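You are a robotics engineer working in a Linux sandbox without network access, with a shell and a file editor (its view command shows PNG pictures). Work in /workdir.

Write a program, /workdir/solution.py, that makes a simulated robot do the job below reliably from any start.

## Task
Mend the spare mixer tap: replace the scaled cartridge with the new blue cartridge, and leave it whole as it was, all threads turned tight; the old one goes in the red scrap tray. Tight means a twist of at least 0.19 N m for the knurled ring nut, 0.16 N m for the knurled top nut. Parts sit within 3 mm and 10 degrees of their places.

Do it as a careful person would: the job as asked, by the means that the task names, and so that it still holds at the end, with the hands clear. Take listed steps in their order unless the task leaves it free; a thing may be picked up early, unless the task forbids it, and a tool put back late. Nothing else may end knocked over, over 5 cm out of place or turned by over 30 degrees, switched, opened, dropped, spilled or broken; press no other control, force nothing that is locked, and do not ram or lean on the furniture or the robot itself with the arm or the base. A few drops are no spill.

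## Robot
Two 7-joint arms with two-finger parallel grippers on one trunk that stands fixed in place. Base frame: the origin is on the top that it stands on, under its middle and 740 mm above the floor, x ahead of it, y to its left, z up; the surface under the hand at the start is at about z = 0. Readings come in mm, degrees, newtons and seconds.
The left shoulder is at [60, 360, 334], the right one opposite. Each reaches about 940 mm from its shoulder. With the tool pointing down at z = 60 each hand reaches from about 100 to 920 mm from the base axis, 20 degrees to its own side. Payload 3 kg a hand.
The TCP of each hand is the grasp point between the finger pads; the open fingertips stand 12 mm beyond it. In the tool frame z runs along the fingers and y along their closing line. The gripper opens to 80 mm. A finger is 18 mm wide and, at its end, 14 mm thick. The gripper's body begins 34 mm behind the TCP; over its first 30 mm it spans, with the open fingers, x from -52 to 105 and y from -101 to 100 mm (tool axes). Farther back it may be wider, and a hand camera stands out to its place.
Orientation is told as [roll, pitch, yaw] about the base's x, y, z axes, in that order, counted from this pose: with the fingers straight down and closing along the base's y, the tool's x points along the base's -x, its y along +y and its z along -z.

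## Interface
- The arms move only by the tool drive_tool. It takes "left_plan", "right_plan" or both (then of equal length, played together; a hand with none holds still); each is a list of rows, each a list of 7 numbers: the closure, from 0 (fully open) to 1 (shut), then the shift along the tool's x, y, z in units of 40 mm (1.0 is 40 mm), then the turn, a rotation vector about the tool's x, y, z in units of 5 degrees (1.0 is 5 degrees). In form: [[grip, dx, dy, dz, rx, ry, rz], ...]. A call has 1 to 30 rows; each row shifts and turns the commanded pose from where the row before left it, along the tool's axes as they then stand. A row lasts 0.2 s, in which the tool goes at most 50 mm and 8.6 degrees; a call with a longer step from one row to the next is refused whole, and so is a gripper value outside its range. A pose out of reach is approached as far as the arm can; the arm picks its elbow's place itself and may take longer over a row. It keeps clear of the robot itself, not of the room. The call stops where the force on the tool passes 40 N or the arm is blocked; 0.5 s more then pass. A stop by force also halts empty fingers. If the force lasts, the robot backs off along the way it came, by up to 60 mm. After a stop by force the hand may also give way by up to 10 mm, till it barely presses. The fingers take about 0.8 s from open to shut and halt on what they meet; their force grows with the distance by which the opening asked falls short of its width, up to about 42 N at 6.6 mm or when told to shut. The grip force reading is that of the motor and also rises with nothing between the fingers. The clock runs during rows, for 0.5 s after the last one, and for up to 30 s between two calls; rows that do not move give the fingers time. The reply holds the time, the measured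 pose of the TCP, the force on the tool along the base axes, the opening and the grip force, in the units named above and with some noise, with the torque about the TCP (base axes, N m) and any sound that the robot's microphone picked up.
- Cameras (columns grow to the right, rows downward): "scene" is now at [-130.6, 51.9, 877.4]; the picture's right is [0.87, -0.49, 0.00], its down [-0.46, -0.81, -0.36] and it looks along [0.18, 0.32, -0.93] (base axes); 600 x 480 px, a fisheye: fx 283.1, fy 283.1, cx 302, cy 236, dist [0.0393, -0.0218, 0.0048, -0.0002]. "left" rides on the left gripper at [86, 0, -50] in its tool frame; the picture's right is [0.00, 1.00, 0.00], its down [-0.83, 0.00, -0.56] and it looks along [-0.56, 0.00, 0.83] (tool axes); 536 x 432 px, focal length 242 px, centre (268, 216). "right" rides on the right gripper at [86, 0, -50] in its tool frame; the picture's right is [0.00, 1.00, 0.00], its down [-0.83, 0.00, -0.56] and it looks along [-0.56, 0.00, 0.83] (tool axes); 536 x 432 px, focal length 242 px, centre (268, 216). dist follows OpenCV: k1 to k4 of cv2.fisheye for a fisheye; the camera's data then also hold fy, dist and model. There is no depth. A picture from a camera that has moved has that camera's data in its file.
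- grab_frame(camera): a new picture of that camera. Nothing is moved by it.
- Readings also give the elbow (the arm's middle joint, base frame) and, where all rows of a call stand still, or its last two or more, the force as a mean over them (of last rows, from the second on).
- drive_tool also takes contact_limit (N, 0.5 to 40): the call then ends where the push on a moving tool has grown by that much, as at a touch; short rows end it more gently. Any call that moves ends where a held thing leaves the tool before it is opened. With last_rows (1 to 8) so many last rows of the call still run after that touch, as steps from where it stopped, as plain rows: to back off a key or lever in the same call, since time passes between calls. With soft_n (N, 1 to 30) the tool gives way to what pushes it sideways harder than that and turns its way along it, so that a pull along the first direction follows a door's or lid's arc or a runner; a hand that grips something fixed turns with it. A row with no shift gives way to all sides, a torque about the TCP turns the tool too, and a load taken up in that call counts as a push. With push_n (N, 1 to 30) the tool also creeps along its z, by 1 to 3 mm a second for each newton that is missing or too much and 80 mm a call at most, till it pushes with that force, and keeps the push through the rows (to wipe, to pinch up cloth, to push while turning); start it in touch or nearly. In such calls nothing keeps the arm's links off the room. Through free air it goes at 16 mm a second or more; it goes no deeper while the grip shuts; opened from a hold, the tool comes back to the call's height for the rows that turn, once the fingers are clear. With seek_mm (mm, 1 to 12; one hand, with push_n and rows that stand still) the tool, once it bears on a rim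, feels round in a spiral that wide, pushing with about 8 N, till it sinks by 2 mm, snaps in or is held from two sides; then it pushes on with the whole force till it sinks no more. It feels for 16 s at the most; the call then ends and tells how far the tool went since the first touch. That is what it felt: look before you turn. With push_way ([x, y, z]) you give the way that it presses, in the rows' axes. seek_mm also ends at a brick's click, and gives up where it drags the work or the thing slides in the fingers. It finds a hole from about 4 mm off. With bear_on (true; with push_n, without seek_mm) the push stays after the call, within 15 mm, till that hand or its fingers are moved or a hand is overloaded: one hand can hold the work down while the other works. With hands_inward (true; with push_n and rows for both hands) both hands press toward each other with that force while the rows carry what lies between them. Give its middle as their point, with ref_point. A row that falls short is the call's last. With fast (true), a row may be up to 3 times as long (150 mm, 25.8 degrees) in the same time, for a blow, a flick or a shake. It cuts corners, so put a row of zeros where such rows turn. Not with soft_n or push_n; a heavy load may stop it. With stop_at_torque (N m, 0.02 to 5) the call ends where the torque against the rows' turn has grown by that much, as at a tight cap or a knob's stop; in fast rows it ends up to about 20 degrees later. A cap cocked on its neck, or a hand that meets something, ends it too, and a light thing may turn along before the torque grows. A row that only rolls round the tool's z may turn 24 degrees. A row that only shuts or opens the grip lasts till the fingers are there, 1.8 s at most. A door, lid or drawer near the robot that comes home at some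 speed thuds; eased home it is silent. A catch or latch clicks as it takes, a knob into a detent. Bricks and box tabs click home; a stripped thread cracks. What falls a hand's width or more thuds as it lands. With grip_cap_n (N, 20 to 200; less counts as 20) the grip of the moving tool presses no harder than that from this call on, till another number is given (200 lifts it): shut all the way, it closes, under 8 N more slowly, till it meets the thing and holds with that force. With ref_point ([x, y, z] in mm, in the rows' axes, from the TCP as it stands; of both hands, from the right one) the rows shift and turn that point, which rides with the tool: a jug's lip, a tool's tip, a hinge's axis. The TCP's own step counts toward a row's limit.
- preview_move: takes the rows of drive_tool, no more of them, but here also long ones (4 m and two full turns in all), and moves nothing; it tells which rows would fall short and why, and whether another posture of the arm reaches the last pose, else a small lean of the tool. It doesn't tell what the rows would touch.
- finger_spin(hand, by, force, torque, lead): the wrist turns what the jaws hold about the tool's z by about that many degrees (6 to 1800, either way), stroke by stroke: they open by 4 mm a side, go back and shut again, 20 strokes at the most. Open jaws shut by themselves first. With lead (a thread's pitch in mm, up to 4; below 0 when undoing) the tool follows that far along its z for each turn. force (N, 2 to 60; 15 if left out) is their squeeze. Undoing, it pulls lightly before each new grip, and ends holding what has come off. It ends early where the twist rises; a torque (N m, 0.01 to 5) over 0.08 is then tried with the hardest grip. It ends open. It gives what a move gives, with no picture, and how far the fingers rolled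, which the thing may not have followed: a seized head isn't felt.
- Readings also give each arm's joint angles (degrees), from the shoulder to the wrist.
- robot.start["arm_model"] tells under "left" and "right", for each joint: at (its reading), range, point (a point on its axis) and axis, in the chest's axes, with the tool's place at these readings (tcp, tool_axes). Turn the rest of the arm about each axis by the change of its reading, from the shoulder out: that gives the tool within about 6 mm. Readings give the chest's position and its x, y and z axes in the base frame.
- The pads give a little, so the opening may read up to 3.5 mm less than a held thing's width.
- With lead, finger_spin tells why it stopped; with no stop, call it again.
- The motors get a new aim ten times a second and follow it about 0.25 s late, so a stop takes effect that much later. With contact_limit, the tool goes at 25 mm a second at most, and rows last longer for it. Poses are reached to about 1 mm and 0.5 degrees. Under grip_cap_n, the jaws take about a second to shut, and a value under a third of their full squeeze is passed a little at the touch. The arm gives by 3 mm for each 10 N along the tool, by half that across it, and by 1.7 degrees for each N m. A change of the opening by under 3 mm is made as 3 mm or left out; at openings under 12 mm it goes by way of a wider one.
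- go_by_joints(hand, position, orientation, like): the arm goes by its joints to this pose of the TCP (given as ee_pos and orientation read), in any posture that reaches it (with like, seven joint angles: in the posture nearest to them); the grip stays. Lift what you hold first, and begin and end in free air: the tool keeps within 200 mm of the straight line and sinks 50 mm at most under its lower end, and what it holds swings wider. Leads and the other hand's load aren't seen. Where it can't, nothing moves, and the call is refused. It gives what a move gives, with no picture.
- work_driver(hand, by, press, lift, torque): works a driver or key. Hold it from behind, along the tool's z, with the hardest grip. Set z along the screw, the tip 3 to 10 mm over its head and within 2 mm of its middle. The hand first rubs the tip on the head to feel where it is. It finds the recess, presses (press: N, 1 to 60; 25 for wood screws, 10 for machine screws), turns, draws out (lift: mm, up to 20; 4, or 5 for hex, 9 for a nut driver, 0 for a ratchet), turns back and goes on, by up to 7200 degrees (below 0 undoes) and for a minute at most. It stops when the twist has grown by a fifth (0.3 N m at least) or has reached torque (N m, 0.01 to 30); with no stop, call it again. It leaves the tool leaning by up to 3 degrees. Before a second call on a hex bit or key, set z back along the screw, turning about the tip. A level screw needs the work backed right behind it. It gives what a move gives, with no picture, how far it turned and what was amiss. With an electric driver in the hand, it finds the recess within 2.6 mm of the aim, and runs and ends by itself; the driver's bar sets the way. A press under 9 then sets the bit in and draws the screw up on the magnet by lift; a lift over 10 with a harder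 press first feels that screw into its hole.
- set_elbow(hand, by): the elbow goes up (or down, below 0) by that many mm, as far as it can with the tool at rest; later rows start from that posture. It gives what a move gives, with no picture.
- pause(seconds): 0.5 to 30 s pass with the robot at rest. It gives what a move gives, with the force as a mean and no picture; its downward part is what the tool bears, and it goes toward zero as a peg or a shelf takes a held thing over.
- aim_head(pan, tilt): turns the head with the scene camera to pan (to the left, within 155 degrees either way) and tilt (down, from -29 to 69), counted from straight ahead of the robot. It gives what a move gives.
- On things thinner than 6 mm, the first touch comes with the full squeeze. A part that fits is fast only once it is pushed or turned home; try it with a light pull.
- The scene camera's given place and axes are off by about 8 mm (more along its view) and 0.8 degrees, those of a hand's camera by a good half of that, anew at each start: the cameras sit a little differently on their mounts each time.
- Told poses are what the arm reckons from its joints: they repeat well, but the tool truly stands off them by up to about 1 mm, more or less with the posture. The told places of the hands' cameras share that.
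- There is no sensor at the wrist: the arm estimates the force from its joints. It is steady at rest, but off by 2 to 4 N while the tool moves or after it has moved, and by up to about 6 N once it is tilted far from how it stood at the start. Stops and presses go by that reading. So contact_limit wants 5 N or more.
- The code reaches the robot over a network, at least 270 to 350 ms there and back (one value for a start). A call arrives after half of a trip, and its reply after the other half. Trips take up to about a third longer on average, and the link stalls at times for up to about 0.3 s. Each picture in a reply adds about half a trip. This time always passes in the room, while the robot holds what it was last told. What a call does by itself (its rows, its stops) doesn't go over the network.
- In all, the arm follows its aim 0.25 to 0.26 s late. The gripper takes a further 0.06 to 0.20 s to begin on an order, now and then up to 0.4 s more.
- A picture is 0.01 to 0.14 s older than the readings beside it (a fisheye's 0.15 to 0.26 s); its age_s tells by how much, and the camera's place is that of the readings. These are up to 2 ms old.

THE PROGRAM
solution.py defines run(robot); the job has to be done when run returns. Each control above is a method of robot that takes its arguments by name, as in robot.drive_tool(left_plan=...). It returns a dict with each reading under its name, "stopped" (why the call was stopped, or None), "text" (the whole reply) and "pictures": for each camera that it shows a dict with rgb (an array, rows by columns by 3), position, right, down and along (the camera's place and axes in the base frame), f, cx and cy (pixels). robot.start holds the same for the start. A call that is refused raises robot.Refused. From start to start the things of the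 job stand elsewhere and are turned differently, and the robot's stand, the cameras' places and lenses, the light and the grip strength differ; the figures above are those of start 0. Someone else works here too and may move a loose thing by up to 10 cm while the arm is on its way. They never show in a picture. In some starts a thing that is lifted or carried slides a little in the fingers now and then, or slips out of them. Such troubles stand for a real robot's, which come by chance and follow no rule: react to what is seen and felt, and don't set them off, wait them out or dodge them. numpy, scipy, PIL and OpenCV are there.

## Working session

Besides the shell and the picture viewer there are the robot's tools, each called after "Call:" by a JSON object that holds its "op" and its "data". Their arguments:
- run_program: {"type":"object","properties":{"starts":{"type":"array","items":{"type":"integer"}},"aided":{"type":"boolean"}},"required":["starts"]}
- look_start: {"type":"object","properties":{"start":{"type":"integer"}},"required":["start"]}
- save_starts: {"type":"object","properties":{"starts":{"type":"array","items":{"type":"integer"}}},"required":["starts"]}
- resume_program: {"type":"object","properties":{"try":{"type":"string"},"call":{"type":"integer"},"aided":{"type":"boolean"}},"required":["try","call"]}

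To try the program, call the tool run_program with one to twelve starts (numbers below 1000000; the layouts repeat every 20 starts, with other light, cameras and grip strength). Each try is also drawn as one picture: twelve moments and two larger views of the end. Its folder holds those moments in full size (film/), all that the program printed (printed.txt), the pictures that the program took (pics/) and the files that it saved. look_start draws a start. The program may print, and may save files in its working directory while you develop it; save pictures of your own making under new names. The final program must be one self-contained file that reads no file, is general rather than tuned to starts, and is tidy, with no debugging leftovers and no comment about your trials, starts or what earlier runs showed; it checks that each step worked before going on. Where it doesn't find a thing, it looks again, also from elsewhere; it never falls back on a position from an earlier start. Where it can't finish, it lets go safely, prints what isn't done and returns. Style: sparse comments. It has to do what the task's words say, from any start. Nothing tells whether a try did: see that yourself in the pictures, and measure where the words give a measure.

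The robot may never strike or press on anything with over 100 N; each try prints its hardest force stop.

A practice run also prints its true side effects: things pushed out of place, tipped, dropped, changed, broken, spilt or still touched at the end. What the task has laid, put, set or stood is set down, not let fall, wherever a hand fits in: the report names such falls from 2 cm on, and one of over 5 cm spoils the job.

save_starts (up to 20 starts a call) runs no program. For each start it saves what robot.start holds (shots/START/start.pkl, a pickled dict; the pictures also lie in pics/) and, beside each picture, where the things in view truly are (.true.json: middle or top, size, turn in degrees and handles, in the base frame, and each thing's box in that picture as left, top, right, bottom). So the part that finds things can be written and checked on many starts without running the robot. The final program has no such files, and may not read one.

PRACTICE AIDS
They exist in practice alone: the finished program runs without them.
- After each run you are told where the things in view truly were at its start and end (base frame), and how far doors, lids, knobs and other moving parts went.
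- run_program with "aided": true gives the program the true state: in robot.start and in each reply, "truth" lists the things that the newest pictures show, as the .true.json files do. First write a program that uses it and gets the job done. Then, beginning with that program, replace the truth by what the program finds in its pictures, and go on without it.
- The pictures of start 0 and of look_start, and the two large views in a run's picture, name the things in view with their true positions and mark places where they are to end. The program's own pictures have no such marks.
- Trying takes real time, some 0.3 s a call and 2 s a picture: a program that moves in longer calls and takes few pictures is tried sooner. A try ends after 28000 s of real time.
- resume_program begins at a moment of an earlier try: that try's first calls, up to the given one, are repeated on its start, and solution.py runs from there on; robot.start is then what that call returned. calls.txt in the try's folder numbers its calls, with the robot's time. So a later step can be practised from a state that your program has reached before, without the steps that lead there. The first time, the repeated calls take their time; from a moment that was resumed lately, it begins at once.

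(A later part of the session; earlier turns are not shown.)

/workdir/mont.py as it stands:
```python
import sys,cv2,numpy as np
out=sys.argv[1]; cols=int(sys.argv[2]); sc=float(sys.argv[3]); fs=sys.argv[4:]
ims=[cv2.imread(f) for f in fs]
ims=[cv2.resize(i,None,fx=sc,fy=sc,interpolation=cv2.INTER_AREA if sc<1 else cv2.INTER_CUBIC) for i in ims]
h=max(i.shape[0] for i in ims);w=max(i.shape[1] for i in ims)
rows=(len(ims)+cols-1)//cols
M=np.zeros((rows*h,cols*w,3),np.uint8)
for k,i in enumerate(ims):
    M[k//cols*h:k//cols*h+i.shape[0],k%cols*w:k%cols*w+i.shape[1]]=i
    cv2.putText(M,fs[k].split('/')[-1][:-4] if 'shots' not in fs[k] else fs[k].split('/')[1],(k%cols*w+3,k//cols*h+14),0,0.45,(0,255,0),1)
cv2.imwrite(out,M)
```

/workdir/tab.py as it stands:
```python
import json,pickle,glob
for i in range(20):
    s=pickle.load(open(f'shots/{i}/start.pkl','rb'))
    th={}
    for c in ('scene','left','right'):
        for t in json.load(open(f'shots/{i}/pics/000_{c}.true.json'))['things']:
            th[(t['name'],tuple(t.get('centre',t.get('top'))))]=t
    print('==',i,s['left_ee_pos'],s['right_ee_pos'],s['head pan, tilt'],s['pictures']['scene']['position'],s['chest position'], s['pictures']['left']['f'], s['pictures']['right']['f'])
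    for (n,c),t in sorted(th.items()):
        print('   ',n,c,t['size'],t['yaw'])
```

View /workdir/v/m.png

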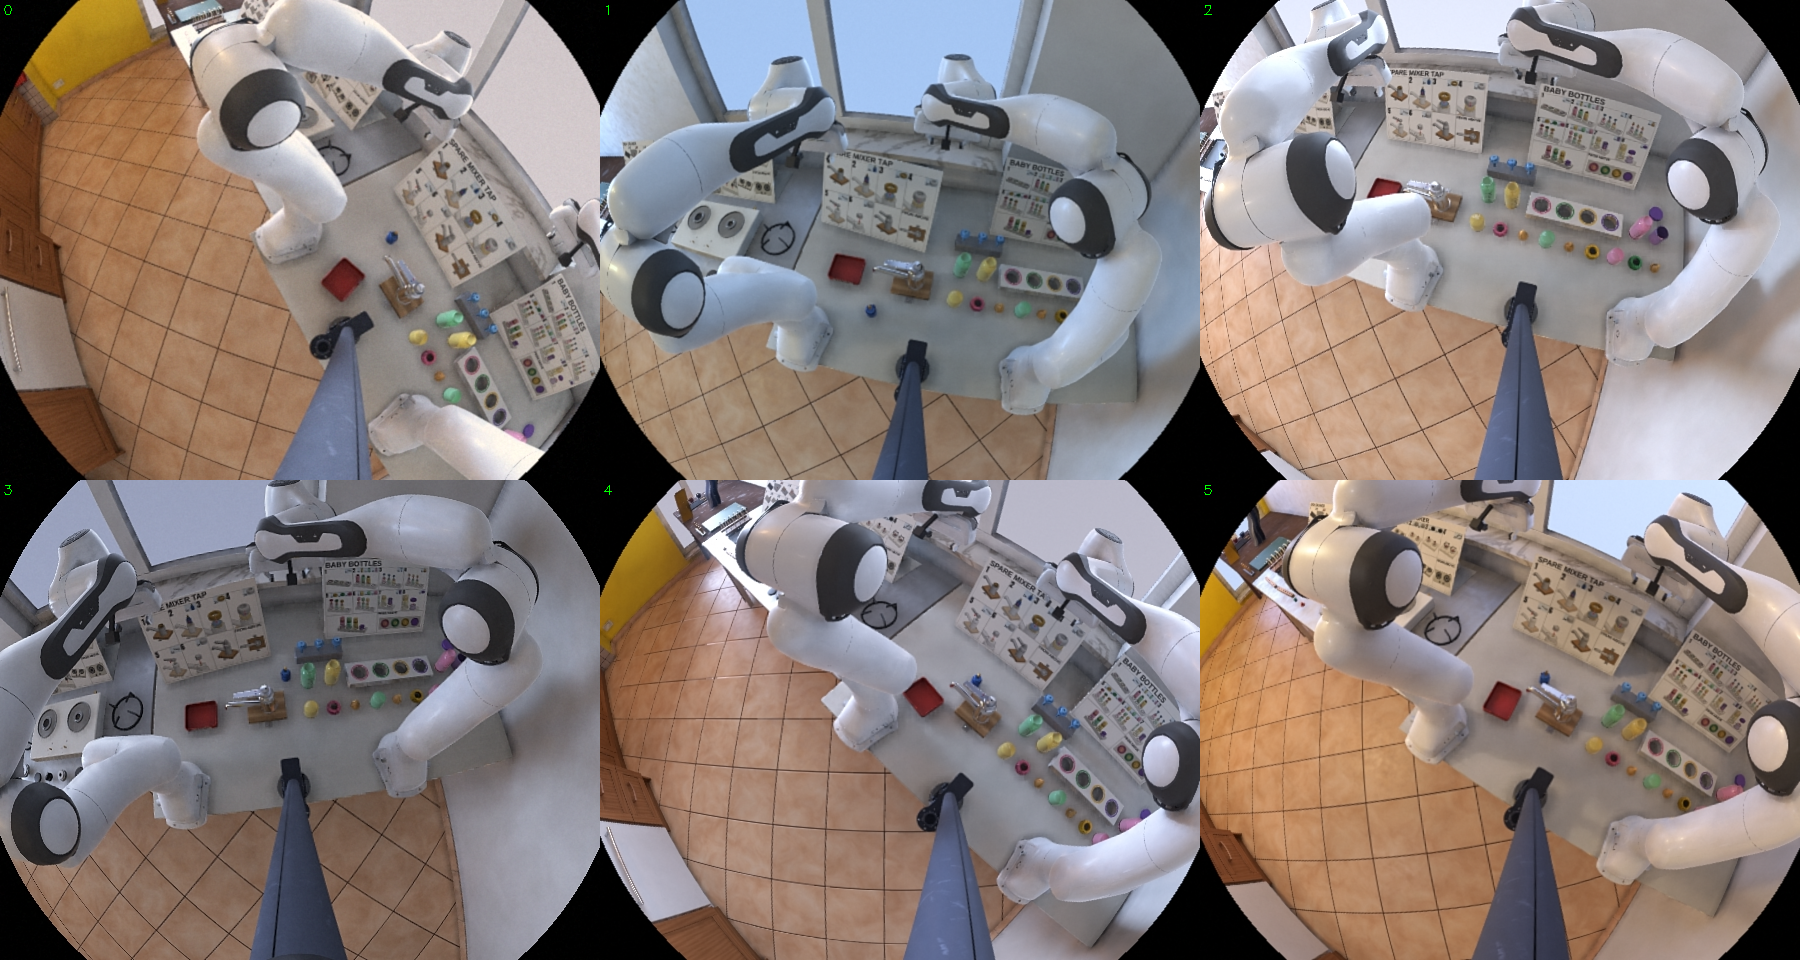

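```bash
cd /workdir; cat > base.py <<'E'
import numpy as np, cv2, pickle
from scipy.spatial.transform import Rotation as Rot

R0 = np.diag([-1.0, 1.0, -1.0])
def rpy(o): return Rot.from_euler('xyz', o, degrees=True).as_matrix() @ R0
def down(yaw=0, pitch=0, roll=0): return rpy([roll, pitch, yaw])

class Arm:
    def __init__(s, robot, side):
        s.robot, s.side = robot, side
        s.grip = 0.0
        s.take(robot.start)
    def take(s, r):
        s.r = r
        s.p = np.array(r[s.side + '_ee_pos'], float)
        s.R = rpy(r[s.side + '_orientation'])
        s.f = np.array(r[s.side + '_wrist_force'], float)
        s.t = np.array(r[s.side + '_torque'], float)
        s.w = r[s.side + '_opening']
        s.q = r[s.side + '_joint angles']
        return r
    def log(s, tag=''):
        r=s.r
        print(tag, 't=%.1f'%r['clock'], s.p, r[s.side+'_orientation'], 'F', s.f, 'T', s.t, 'w', s.w, 'g', r[s.side+'_grasp_force'], 'q', s.q, 'stop', r['stopped'])
    def rows(s, p, R, step=40, turn=8):
        dv = Rot.from_matrix(s.R.T @ R).as_rotvec()
        n = max(1, int(np.ceil(max(np.linalg.norm(p - s.p) / step, np.degrees(np.linalg.norm(dv)) / turn))))
        out = []
        for i in range(n):
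            Ri = s.R @ Rot.from_rotvec(dv * i / n).as_matrix()
            out.append([s.grip, *(Ri.T @ (p - s.p) / n / 40), *(np.degrees(dv) / n / 5)])
        return [[float(v) for v in r] for r in out]
    def drive(s, rows, **kw):
        return s.take(s.robot.drive_tool(**{s.side + '_plan': rows}, **kw))
    def move(s, p, R=None, step=40, turn=8, **kw):
        p = np.array(p, float); R = s.R if R is None else R
        rows = s.rows(p, R, step, turn)
        for i in range(0, len(rows), 30):
            r = s.drive(rows[i:i + 30], **kw)
            if r['stopped']: break
        return r
    def jaws(s, w, **kw):
        s.grip = float(np.clip(1 - w / 80, 0, 1))
        return s.drive([[s.grip, 0, 0, 0, 0, 0, 0]], **kw)
    def pic(s):
        return s.robot.grab_frame(camera=s.side)['pictures'][s.side]
def truth(r, name):
    for t in r['truth'] if isinstance(r['truth'], list) else r['truth']['things']:
        if t['name'] == name: return t
E
cat > e1.py <<'E'
def run(robot):
    L = Arm(robot, 'left')
    print(robot.start['truth'])
    r=L.move([330,230,330], down(0,-20)); L.log('a'); print(r['text']); print(r.keys(), r['pictures'].keys())
    for y in (350,230,110):
        L.move([400,y,260], down(0,-25)); L.log('b'); L.pic()
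    for y in (110,230,350):
        L.move([370,y,190], down(0,-20)); L.log('b'); L.pic()
    L.move([282,200,300], down(0))
    L.move([282,45,250], down(0)); L.log(); L.pic()
    L.move([282,45,190], down(0)); L.log(); L.pic()
    L.move([282,45,190], down(-90)); L.log(); L.pic()
    L.move([282,45,190], down(90)); L.log(); L.pic()
    L.move([282,45,190], down(0)); L.log()
    L.move([155,164,200], down(0)); L.log(); L.pic()
    L.move([155,164,110], down(0)); L.log(); L.pic()
E
cat base.py e1.py > solution.py
```

```text
(no output)
```

Call:
{"op": "run_program", "data": {"starts": [1], "aided": true}}

```text
start 1: the program ran to its end; ended at 39 s after 27 calls; force stops 0; side effects: none; picture: runs/003_start1/film.png
truly, at the start (base frame, mm): blue cartridge middle [155.0, 164.0, 36.0], turned 70.0 degrees; loose chrome lever middle [282.0, 85.0, 125.0], turned -90.0 degrees; chrome dome middle [282.0, 45.0, 103.0], turned -90.0 degrees; knurled top nut middle [282.0, 45.0, 141.0], turned -90.0 degrees; mend scrap top [282.0, 285.0, 4.0], turned -90.0 degrees; vent tube middle [462.0, -93.0, 51.0], turned 90.0 degrees; tap leaflet middle [529.0, 230.0, 133.0], turned -97.0 degrees; vent tube middle [462.0, -155.0, 51.0], turned 90.0 degrees; vent tube middle [462.0, -217.0, 51.0], turned 90.0 degrees; vent stand middle [462.0, -155.0, 23.0], turned -90.0 degrees; green baby bottle middle [357.0, -100.0, 55.0], turned -70.0 degrees; red scrap tray middle [282.0, 285.0, 13.0], turned -90.0 degrees; yellow baby bottle middle [357.0, -183.0, 55.0], turned -50.0 degrees
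truly, at the end (base frame, mm): blue cartridge middle [155.0, 164.0, 36.0], turned 70.0 degrees; loose chrome lever middle [282.0, 85.0, 125.0], turned -90.0 degrees; chrome dome middle [282.0, 45.0, 103.0], turned -90.0 degrees; knurled top nut middle [282.0, 45.0, 141.0], turned -90.0 degrees; mend scrap top [282.0, 285.0, 4.0], turned -90.0 degrees; red scrap tray middle [282.0, 285.0, 13.0], turned -90.0 degrees; yellow hood middle [247.0, -93.0, 23.0], turned 90.0 degrees; vent tube middle [462.0, -93.0, 51.0], turned 90.0 degrees; green baby bottle middle [357.0, -100.0, 55.0], turned -70.0 degrees; tap leaflet middle [529.0, 230.0, 133.0], turned -97.0 degrees; vent tube middle [462.0, -155.0, 51.0], turned 90.0 degrees; pink collar middle [247.0, -171.0, 10.0], turned 90.0 degrees; vent tube middle [462.0, -217.0, 51.0], turned 90.0 degrees; vent stand middle [462.0, -155.0, 23.0], turned -90.0 degrees; yellow baby bottle middle [357.0, -183.0, 55.0], turned -50.0 degrees; teat middle [247.0, -249.0, 19.0], turned 90.0 degrees
pped', 'text', 'clock', 'left_ee_pos', 'left_orientation', 'left_wrist_force', 'left_torque', 'left_opening', 'left_grasp_force', 'left_joint angles', 'left_elbow', 'right_ee_pos', 'right_orientation', 'right_wrist_force', 'right_torque', 'right_opening', 'right_grasp_force', 'right_joint angles', 'right_elbow', "left joints allow a turn about the tool's z of", 'chest position', 'chest axes', 'head pan, tilt', 'truth', 'pictures']) dict_keys([])
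b t=3.7 [400.1 350.7 260.7] [0.0, -24.5, -0.3] F [-2.3 -1.6 -0.5] T [ 0.18 -0.2   0.24] w 80.1 g 0.1 q [-32.2, -54.8, 47.0, 172.9, 61.0, 38.8, -38.0] stop None
b t=5.9 [400.4 229.  259.4] [0.2, -25.2, 0.2] F [-0.3  2.4  0.8] T [-0.24  0.17 -0.03] w 80.1 g 0.1 q [-24.2, -58.4, 61.9, 167.7, 63.8, 40.2, -16.8] stop None
b t=7.9 [400.  109.8 260.4] [0.3, -25.2, 0.1] F [-2.6  2.2  0.8] T [-0.22 -0.11  0.07] w 80.1 g 0.0 q [-25.5, -58.8, 73.5, 155.9, 61.9, 42.8, -0.2] stop None
b t=10.0 [370.1 110.6 189.9] [-0.7, -20.0, 0.1] F [-0.5  0.3  1.1] T [-0.1  -0.02  0.15] w 80.1 g 0.2 q [-25.7, -52.6, 83.0, 159.2, 70.5, 37.8, -2.2] stop None
b t=12.1 [369.7 229.6 190.5] [-0.3, -19.7, -0.2] F [-2.  -0.5  0. ] T [ 0.15 -0.18  0.21] w 80.1 g 0.1 q [-23.9, -51.6, 71.5, 171.3, 73.9, 36.0, -20.1] stop None
b t=14.3 [371.1 286.7 190.7] [0.3, -20.1, -0.1] F [-0.6 -1.4  1.8] T [0.23 0.11 0.24] w 80.1 g 0.1 q [-37.3, -80.9, 80.1, 173.9, 90.3, 64.9, -34.4] stop None
 t=18.8 [282.   44.3 250.3] [0.3, 0.2, 0.0] F [-1.8  1.1  0.3] T [-0.19 -0.25  0.16] w 80.1 g 0.2 q [-25.3, -78.2, 70.6, 147.7, 67.1, 90.2, 4.9] stop None
 t=20.7 [282.   45.5 190. ] [-0.4, 0.2, -0.1] F [ 0.4 -1.5  1. ] T [ 0.13 -0.01  0.15] w 80.1 g 0.0 q [-24.2, -74.3, 79.8, 151.1, 73.9, 81.3, 4.4] stop None
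 t=24.7 [282.3  44.8 189.9] [0.2, -0.1, -90.0] F [-0.3  0.  -0.1] T [-0.08 -0.03  0.12] w 80.1 g 0.1 q [-21.8, -63.7, 79.5, 151.7, 68.2, 71.5, -82.4] stop None
 t=30.7 [281.8  45.1 189.2] [-0.3, 0.0, 90.2] F [-1.2 -0.1 -0.7] T [ 0.   -0.14  0.08] w 80.1 g 0.0 q [-23.8, -73.3, 80.0, 151.2, 73.2, 79.8, 95.3] stop None
 t=34.6 [281.3  44.7 190.9] [0.1, 0.3, -0.1] F [-1.1 -1.  -1.4] T [ 0.09 -0.15  0.15] w 80.1 g 0.0 q [-21.5, -61.5, 79.1, 151.6, 66.5, 70.4, 8.2] stop None
 t=36.8 [175.7 144.2 199. ] [0.0, 0.1, 0.2] F [ 0.3  0.6 -1.1] T [-0.12  0.04  0.13] w 80.1 g 0.0 q [4.8, -98.6, 71.8, 173.7, 72.8, 100.6, 11.0] stop None
 t=38.5 [175.9 144.2 196.8] [0.1, 0.2, 0.2] F [ 0.2  0.  -0.9] T [0.03 0.03 0.14] w 80.1 g 0.0 q [5.0, -98.5, 72.3, 173.8, 73.3, 100.4, 11.1] stop None
```

```bash
cd /workdir; ls runs/003_start1 runs/003_start1/pics; head -c 5000 runs/003_start1/printed.txt | tail -c 2600; cat runs/003_start1/calls.txt | cut -c1-200 | head -8
```

```text
runs/003_start1:
calls.txt
film
film.png
pics
printed.txt
solution.py

runs/003_start1/pics:
000_left.json
000_left.png
000_right.json
000_right.png
000_scene.json
000_scene.png
003_left.json
003_left.png
006_left.json
006_left.png
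008_left.json
008_left.png
010_left.json
010_left.png
013_left.json
013_left.png
015_left.json
015_left.png
019_left.json
019_left.png
021_left.json
021_left.png
024_left.json
024_left.png
027_left.json
027_left.png
031_left.json
031_left.png
033_left.json
033_left.png
_force: 0.0
right_joint angles: [31.0, 21.7, 4.2, 88.4, -1.7, 70.0, 35.4]
right_elbow: [222.1, -254.8, 597.1]
left joints allow a turn about the tool's z of: [290.0, -140.0]
chest position: [0.3, -0.1, 334.1]
chest axes: [[1.0, 0.0001, 0.0], [-0.0001, 1.0, 0.0], [0.0, 0.0, 1.0]]
head pan, tilt: [11.7, 58.1]
dict_keys(['stopped', 'text', 'clock', 'left_ee_pos', 'left_orientation', 'left_wrist_force', 'left_torque', 'left_opening', 'left_grasp_force', 'left_joint angles', 'left_elbow', 'right_ee_pos', 'right_orientation', 'right_wrist_force', 'right_torque', 'right_opening', 'right_grasp_force', 'right_joint angles', 'right_elbow', "left joints allow a turn about the tool's z of", 'chest position', 'chest axes', 'head pan, tilt', 'truth', 'pictures']) dict_keys([])
b t=3.7 [400.1 350.7 260.7] [0.0, -24.5, -0.3] F [-2.3 -1.6 -0.5] T [ 0.18 -0.2   0.24] w 80.1 g 0.1 q [-32.2, -54.8, 47.0, 172.9, 61.0, 38.8, -38.0] stop None
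b t=5.9 [400.4 229.  259.4] [0.2, -25.2, 0.2] F [-0.3  2.4  0.8] T [-0.24  0.17 -0.03] w 80.1 g 0.1 q [-24.2, -58.4, 61.9, 167.7, 63.8, 40.2, -16.8] stop None
b t=7.9 [400.  109.8 260.4] [0.3, -25.2, 0.1] F [-2.6  2.2  0.8] T [-0.22 -0.11  0.07] w 80.1 g 0.0 q [-25.5, -58.8, 73.5, 155.9, 61.9, 42.8, -0.2] stop None
b t=10.0 [370.1 110.6 189.9] [-0.7, -20.0, 0.1] F [-0.5  0.3  1.1] T [-0.1  -0.02  0.15] w 80.1 g 0.2 q [-25.7, -52.6, 83.0, 159.2, 70.5, 37.8, -2.2] stop None
b t=12.1 [369.7 229.6 190.5] [-0.3, -19.7, -0.2] F [-2.  -0.5  0. ] T [ 0.15 -0.18  0.21] w 80.1 g 0.1 q [-23.9, -51.6, 71.5, 171.3, 73.9, 36.0, -20.1] stop None
b t=14.3 [371.1 286.7 190.7] [0.3, -20.1, -0.1] F [-0.6 -1.4  1.8] T [0.23 0.11 0.24] w 80.1 g 0.1 q [-37.3, -80.9, 80.1, 173.9, 90.3, 64.9, -34.4] stop None
 t=18.8 [282.   44.3 250.3] [0.3, 0.2, 0.0] F [-1.8  1.1  0.3] T [-0.19 -0.25  0.16] w 80.1 g 0.2 q [-25.3, -78.2, 70.6, 147.7, 67.1, 90.2, 4.9] stop None
 t=20.7 [282.   45.5 190. ] [-0.4, 0.2, -0.1] F [ 0.4 -1.5  1. ] T [ 0.13 -0.01  0.15] w 80.1 g 0.0 q [-24.2, -74.3, 79.8, 151.1, 73.9, 81.3, 4.4] stop None
 t=24.7 [282.3  44.8 189.9] [0.2, -0.1, -90.0] F [-0.3  0.  -0.1] T [-0.08 -0.03  0.12] w 80.1 g 0.1 q [-21.8, -63.7, 79.5, 151.7, 68.2, 71.5, -82.4] stop None
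 t=30.7 [281.8  45.1 189.2] [-0.3, 0.0, 90.2] F [-1.2 -0.1 -0.7] T [ 0.   -0.14  0.08] w 80.1 g 0.0 q [-23.8, -73.3, 80.0, 151.2, 73.2, 79.8, 95.3] stop None
 t=34.6 [281.3  44.7 190.9] [0.1, 0.3, -0.1] F [-1.1 -1.  -1.4] T [ 0.09 -0.15  0.15] w 80.1 g 0.0 q [-21.5, -61.5, 79.1, 151.6, 66.5, 70.4, 8.2] stop None
 t=36.8 [175.7 144.2 199. ] [0.0, 0.1, 0.2] F [ 0.3  0.6 -1.1] T [-0.12  0.04  0.131 1.7 s drive_tool
2 3.7 s drive_tool
3 4.1 s grab_frame
4 5.9 s drive_tool
5 6.3 s grab_frame
6 7.9 s drive_tool
7 8.4 s grab_frame
8 10.0 s drive_tool
```

View /workdir/runs/003_start1/film.png

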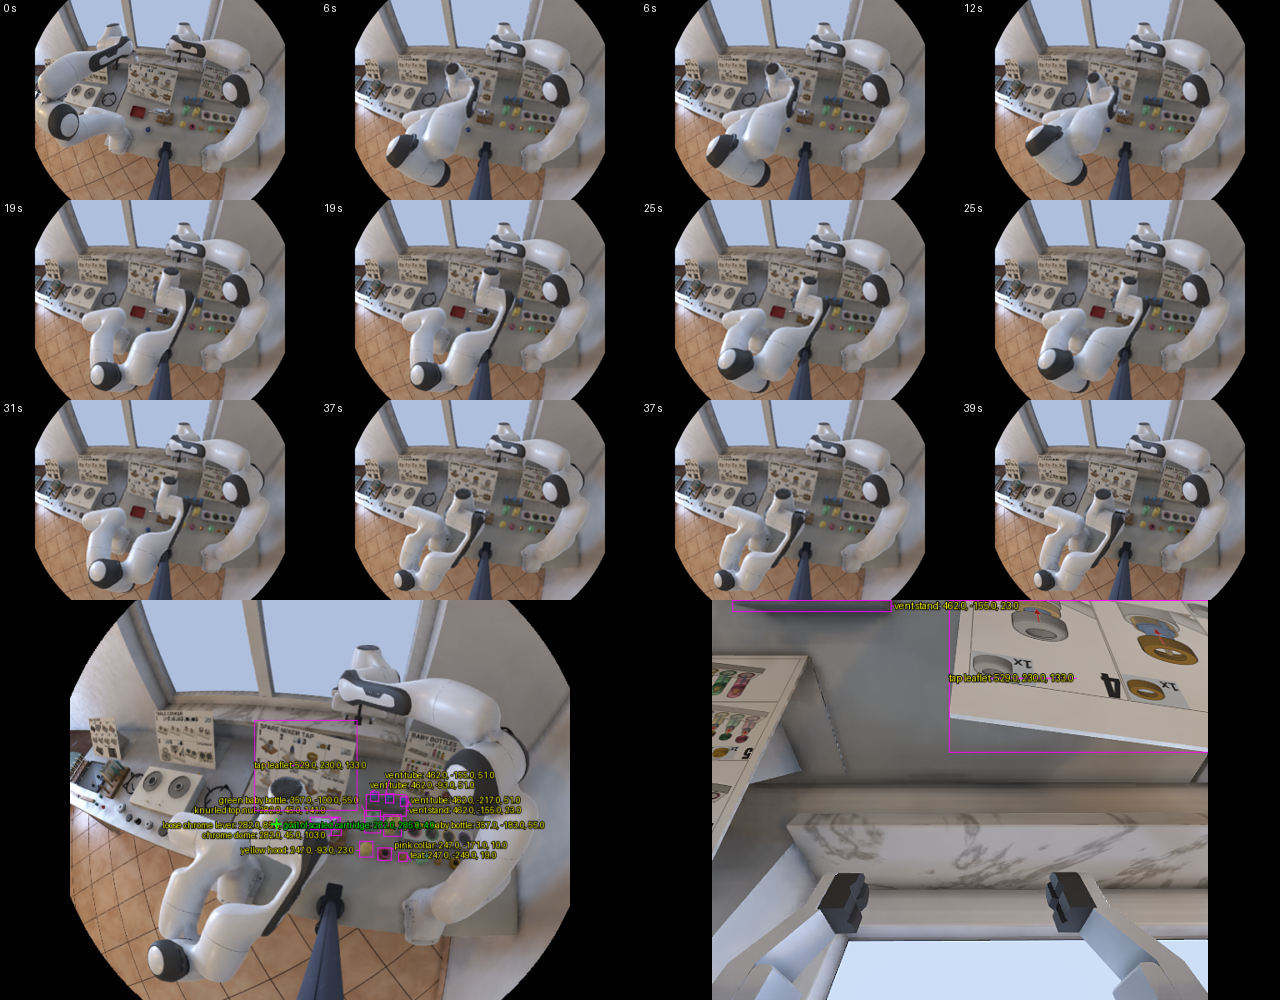

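```bash
cd /workdir; python3 - <<'E'
import cv2,numpy as np
P='runs/003_start1/pics/'
ims=[cv2.rotate(cv2.imread(P+f'{n:03d}_left.png'),cv2.ROTATE_180) for n in (3,6,8,15,13,10)]
M=np.vstack([np.hstack(ims[:3]),np.hstack(ims[3:])])
cv2.imwrite('v/m.png',M)
E
python3 mont.py v/m2.png 3 1 runs/003_start1/pics/0{19,21,24,27,31,33}_left.png
```

```text
(no output)
```

View /workdir/v/m.png

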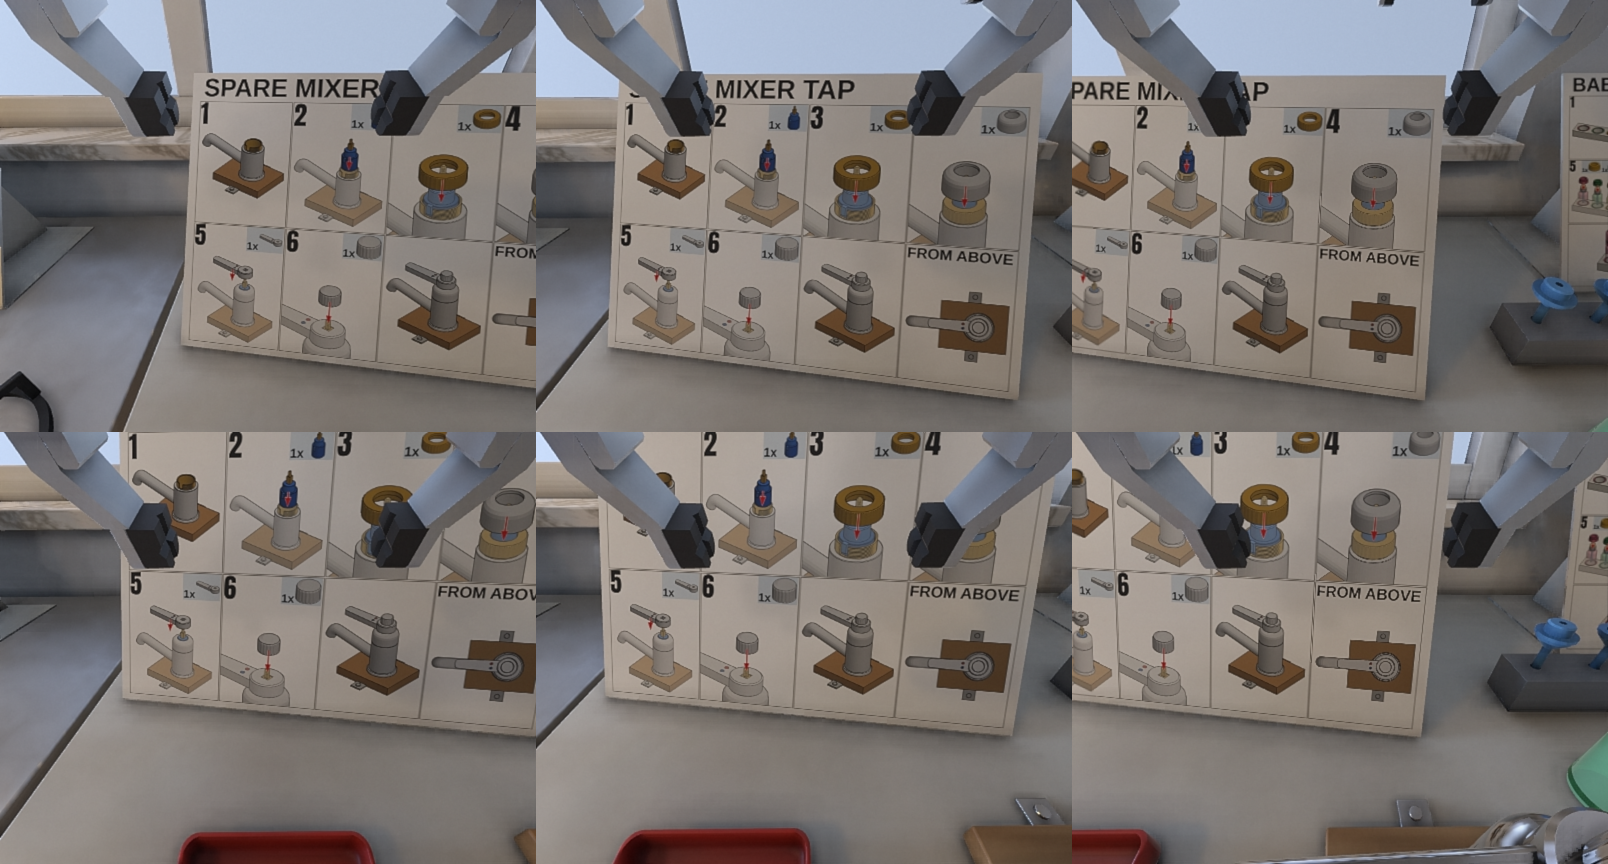

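View /workdir/v/m2.png

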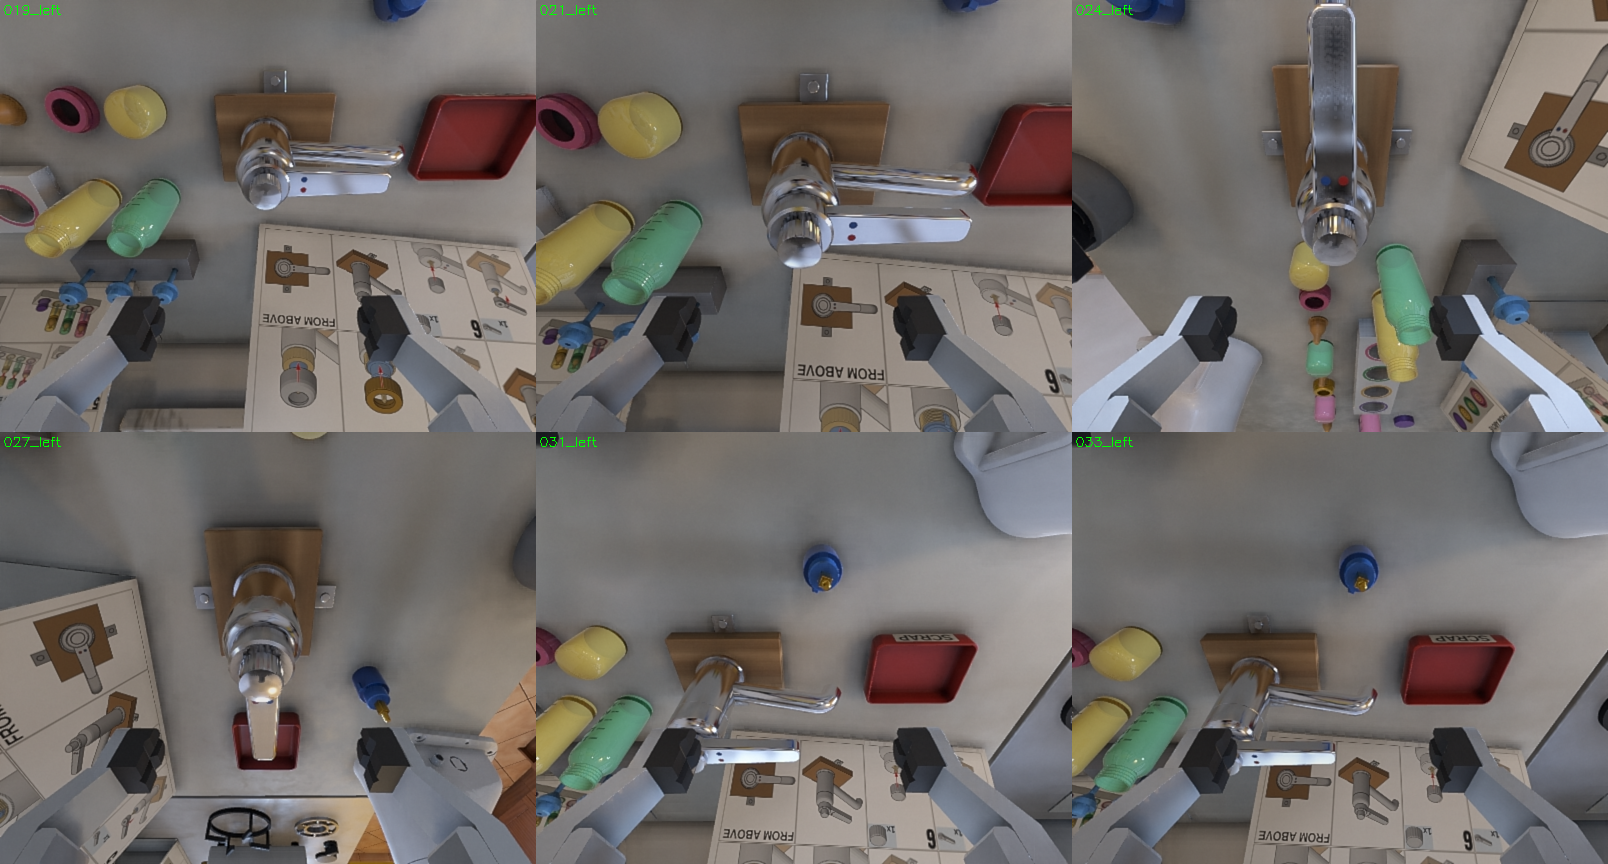

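```bash
cd /workdir; python3 - <<'E'
import cv2,numpy as np
P='runs/003_start1/pics/'
r=lambda n:cv2.rotate(cv2.imread(P+f'{n:03d}_left.png'),cv2.ROTATE_180)
def z(i,x,y,w,h,s=4): return cv2.resize(i[y:y+h,x:x+w],None,fx=s,fy=s,interpolation=cv2.INTER_CUBIC)
a=r(15);b=r(13);c=r(10);d=cv2.imread(P+'031_left.png');e=cv2.imread(P+'027_left.png')
M=np.vstack([np.hstack([z(a,140,20,100,120),z(a,240,20,100,120),z(b,275,30,100,120),z(c,255,30,100,120)]),np.hstack([z(a,125,155,100,120),z(a,220,160,100,120),z(d,260,108,50,60,8),z(e,345,230,50,60,8)])])
cv2.imwrite('v/m.png',M)
E
```

```text
(no output)
```

View /workdir/v/m.png

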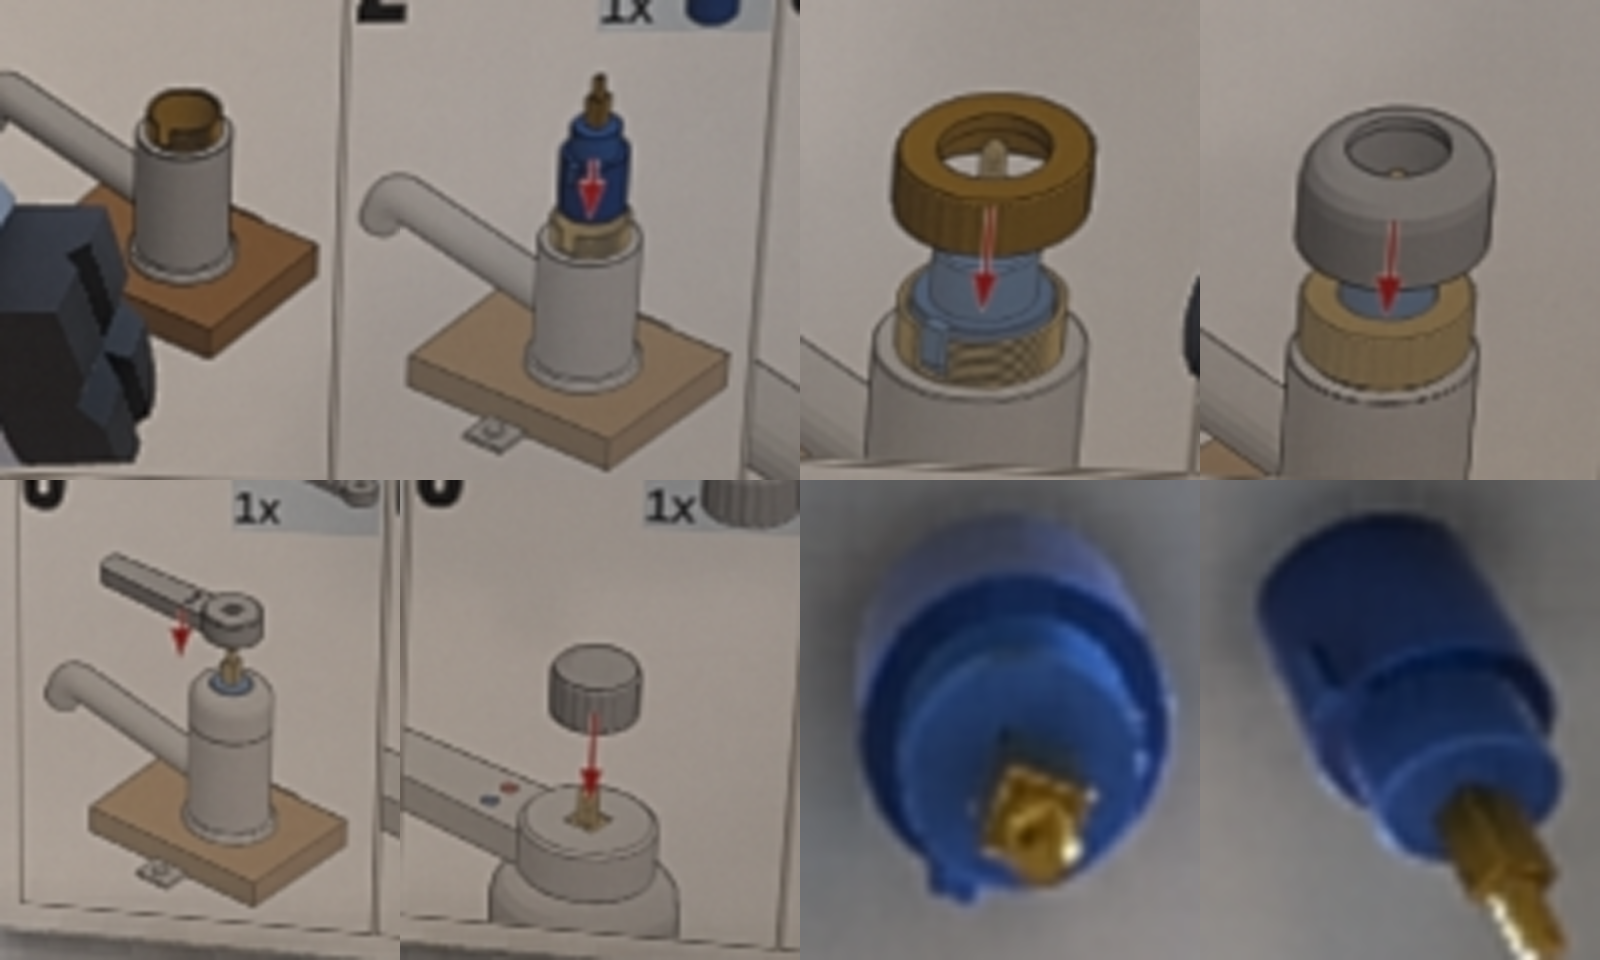

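```bash
cd /workdir; cat > e2.py <<'E'
def run(robot):
    L = Arm(robot, 'left'); A = Arm(robot,'right')
    L.move([400,L.p[1],450]); L.move([450,200,480]); L.log()
    r=robot.aim_head(pan=45,tilt=60); r=robot.grab_frame(camera='scene')
    print([t for t in r['truth'] if 'cartr' in t['name'] or 'tray' in t['name']])
    L.move([400,560,420]);L.move([330,620,420],down(-90)); L.log()
    r=robot.grab_frame(camera='left')
    print([t for t in r['truth'] if 'cartr' in t['name'] or 'tray' in t['name']])
E
cat base.py e2.py > solution.py
```

```text
(no output)
```

Call:
{"op": "run_program", "data": {"starts": [2,13], "aided": true}}

```text
start 2: the program ran to its end; ended at 12 s after 7 calls; force stops 0; side effects: none; picture: runs/004_start2/film.png
truly, at the start (base frame, mm): loose chrome lever middle [282.0, 385.0, 125.0], turned -90.0 degrees; chrome dome middle [282.0, 345.0, 103.0], turned -90.0 degrees; knurled top nut middle [282.0, 345.0, 141.0], turned -90.0 degrees; mend scrap top [282.0, 585.0, 4.0], turned -90.0 degrees; vent tube middle [462.0, 83.0, 51.0], turned 90.0 degrees; vent tube middle [462.0, 145.0, 51.0], turned 90.0 degrees; vent tube middle [462.0, 207.0, 51.0], turned 90.0 degrees; vent stand middle [462.0, 145.0, 23.0], turned -90.0 degrees; baby bottle leaflet middle [631.0, -105.0, 133.0], turned -90.0 degrees; yellow baby bottle middle [357.0, 117.0, 55.0], turned -50.0 degrees; tap leaflet middle [628.0, 493.0, 133.0], turned -90.0 degrees; green baby bottle middle [357.0, 200.0, 55.0], turned -70.0 degrees; red scrap tray middle [282.0, 585.0, 13.0], turned -90.0 degrees
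truly, at the end (base frame, mm): blue cartridge middle [161.0, 576.0, 36.0], turned 18.0 degrees; loose chrome lever middle [282.0, 385.0, 125.0], turned -90.0 degrees; chrome dome middle [282.0, 345.0, 103.0], turned -90.0 degrees; knurled top nut middle [282.0, 345.0, 141.0], turned -90.0 degrees; mend scrap top [282.0, 585.0, 4.0], turned -90.0 degrees; vent tube middle [462.0, 83.0, 51.0], turned 90.0 degrees; vent tube middle [462.0, 145.0, 51.0], turned 90.0 degrees; vent tube middle [462.0, 207.0, 51.0], turned 90.0 degrees; vent stand middle [462.0, 145.0, 23.0], turned -90.0 degrees; baby bottle leaflet middle [631.0, -105.0, 133.0], turned -90.0 degrees; yellow baby bottle middle [357.0, 117.0, 55.0], turned -50.0 degrees; green baby bottle middle [357.0, 200.0, 55.0], turned -70.0 degrees; red scrap tray middle [282.0, 585.0, 13.0], turned -90.0 degrees
 t=3.5 [442.8 254.  474.2] [0.2, 0.0, 0.0] F [1.3 0.3 0.5] T [0.03 0.26 0.03] w 80.0 g 0.0 q [-14.3, -32.3, 22.7, 126.4, 11.8, 84.0, 4.0] stop None
[]
 t=11.4 [330.3 620.6 419.7] [0.0, 0.0, -90.3] F [ 1.7 -0.3  0.4] T [ 0.01  0.15 -0.18] w 80.0 g 0.0 q [-11.5, -37.7, -25.8, 137.4, -15.8, 77.9, -119.3] stop None
[{'name': 'blue cartridge', 'centre': [161.0, 576.0, 36.0], 'size': [35.0, 38.0, 72.0], 'yaw': 18.0, 'tilt': 0, 'foot_top_z': [0.0, 72.0]}, {'name': 'red scrap tray', 'centre': [282.0, 585.0, 13.0], 'size': [115.0, 95.0, 25.0], 'yaw': -90.0, 'tilt': 0, 'foot_top_z': [0.0, 25.0]}]

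start 13: the program ran to its end; ended at 13 s after 7 calls; force stops 0; side effects: none; picture: runs/004_start13/film.png
truly, at the start (base frame, mm): loose chrome lever middle [282.0, 385.0, 125.0], turned -90.0 degrees; chrome dome middle [282.0, 345.0, 103.0], turned -90.0 degrees; knurled top nut middle [282.0, 345.0, 141.0], turned -90.0 degrees; mend scrap top [282.0, 585.0, 4.0], turned -90.0 degrees; vent tube middle [462.0, 83.0, 51.0], turned 90.0 degrees; tap leaflet middle [512.0, 494.0, 133.0], turned -75.0 degrees; baby bottle leaflet middle [631.0, -105.0, 133.0], turned -90.0 degrees; vent tube middle [462.0, 145.0, 51.0], turned 90.0 degrees; vent tube middle [462.0, 207.0, 51.0], turned 90.0 degrees; vent stand middle [462.0, 145.0, 23.0], turned -90.0 degrees; yellow baby bottle middle [357.0, 117.0, 55.0], turned -50.0 degrees; red scrap tray middle [282.0, 585.0, 13.0], turned -90.0 degrees; green baby bottle middle [357.0, 200.0, 55.0], turned -70.0 degrees; bottle holder middle [357.0, -105.0, 16.0], turned -90.0 degrees
truly, at the end (base frame, mm): blue cartridge middle [124.0, 561.0, 36.0], turned -54.0 degrees; loose chrome lever middle [282.0, 385.0, 125.0], turned -90.0 degrees; chrome dome middle [282.0, 345.0, 103.0], turned -90.0 degrees; knurled top nut middle [282.0, 345.0, 141.0], turned -90.0 degrees; mend scrap top [282.0, 585.0, 4.0], turned -90.0 degrees; vent tube middle [462.0, 83.0, 51.0], turned 90.0 degrees; baby bottle leaflet middle [631.0, -105.0, 133.0], turned -90.0 degrees; vent tube middle [462.0, 145.0, 51.0], turned 90.0 degrees; vent tube middle [462.0, 207.0, 51.0], turned 90.0 degrees; vent stand middle [462.0, 145.0, 23.0], turned -90.0 degrees; yellow baby bottle middle [357.0, 117.0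, 55.0], turned -50.0 degrees; tap leaflet middle [512.0, 494.0, 133.0], turned -75.0 degrees; green baby bottle middle [357.0, 200.0, 55.0], turned -70.0 degrees; red scrap tray middle [282.0, 585.0, 13.0], turned -90.0 degrees; bottle holder middle [357.0, -105.0, 16.0], turned -90.0 degrees
 t=3.8 [450.  206.4 478.5] [0.1, 0.1, 0.2] F [0.7 1.2 0.8] T [-0.34 -0.02 -0.18] w 80.0 g 0.0 q [-13.4, -29.1, 27.2, 122.5, 12.9, 84.2, 9.6] stop None
[]
 t=11.9 [330.3 619.6 419.3] [0.1, 0.1, -90.3] F [0.1 0.  0.4] T [ 0.14 -0.1  -0.17] w 80.0 g 0.0 q [-12.4, -37.6, -24.9, 137.6, -15.3, 77.6, -119.6] stop None
[{'name': 'blue cartridge', 'centre': [124.0, 561.0, 36.0], 'size': [35.0, 38.0, 72.0], 'yaw': -54.0, 'tilt': 0, 'foot_top_z': [0.0, 72.0]}, {'name': 'red scrap tray', 'centre': [282.0, 585.0, 13.0], 'size': [115.0, 95.0, 25.0], 'yaw': -90.0, 'tilt': 0, 'foot_top_z': [0.0, 25.0]}]
```

```bash
cd /workdir
cat > e3.py <<'E'
def T(r,*names):
    for t in r['truth']:
        if any(n in t['name'] for n in names): print('    ',t['name'],t.get('centre'),t['size'],'yaw',t['yaw'],'tilt',t.get('tilt'),t.get('foot_top_z'))
def run(robot):
    L = Arm(robot, 'left'); A = Arm(robot,'right')
    L.move([330,600,430]); L.log()
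    A.move([A.p[0],A.p[1],380]); A.move([282,45,380],down(0)); A.log()
    A.move([282,45,200]); A.log('at')
    for i in range(2):
        A.drive([[0,0,0,0,0,0,0]]); A.log('zero')
    for i in range(4):
        A.move([282,45,200],down(0)); A.log('corr')
    for i in range(4):
        A.drive([[0,0.2/40,0,0,0,0,0]]); A.log('0.2x')
    for i in range(4):
        A.drive([[0,-0.2/40,0,0,0,0,0]]); A.log('-0.2x')
    for i in range(2):
        A.drive([[0,1,0,0,0,0,0]]); A.log('+40')
        A.drive([[0,-1,0,0,0,0,0]]); A.log('-40')
    A.move([282,45,200],down(0)); A.pic()
    A.move([282,45,148],down(0),step=15); A.move([282,45,148],down(0)); A.log('down'); A.pic()
    r=A.take(robot.finger_spin(hand='right',by=-360,force=25,lead=-1)); A.log('spin'); print(r['text'][:600]); 
    r=robot.grab_frame(camera='right'); T(r,'nut','lever','dome')
    r=A.take(robot.finger_spin(hand='right',by=-1800,force=25,lead=-1)); A.log('spin'); print(r['text'][:600]); 
    r=robot.grab_frame(camera='right'); T(r,'nut','lever','dome')
E
cat base.py e3.py > solution.py
```

```text
(no output)
```

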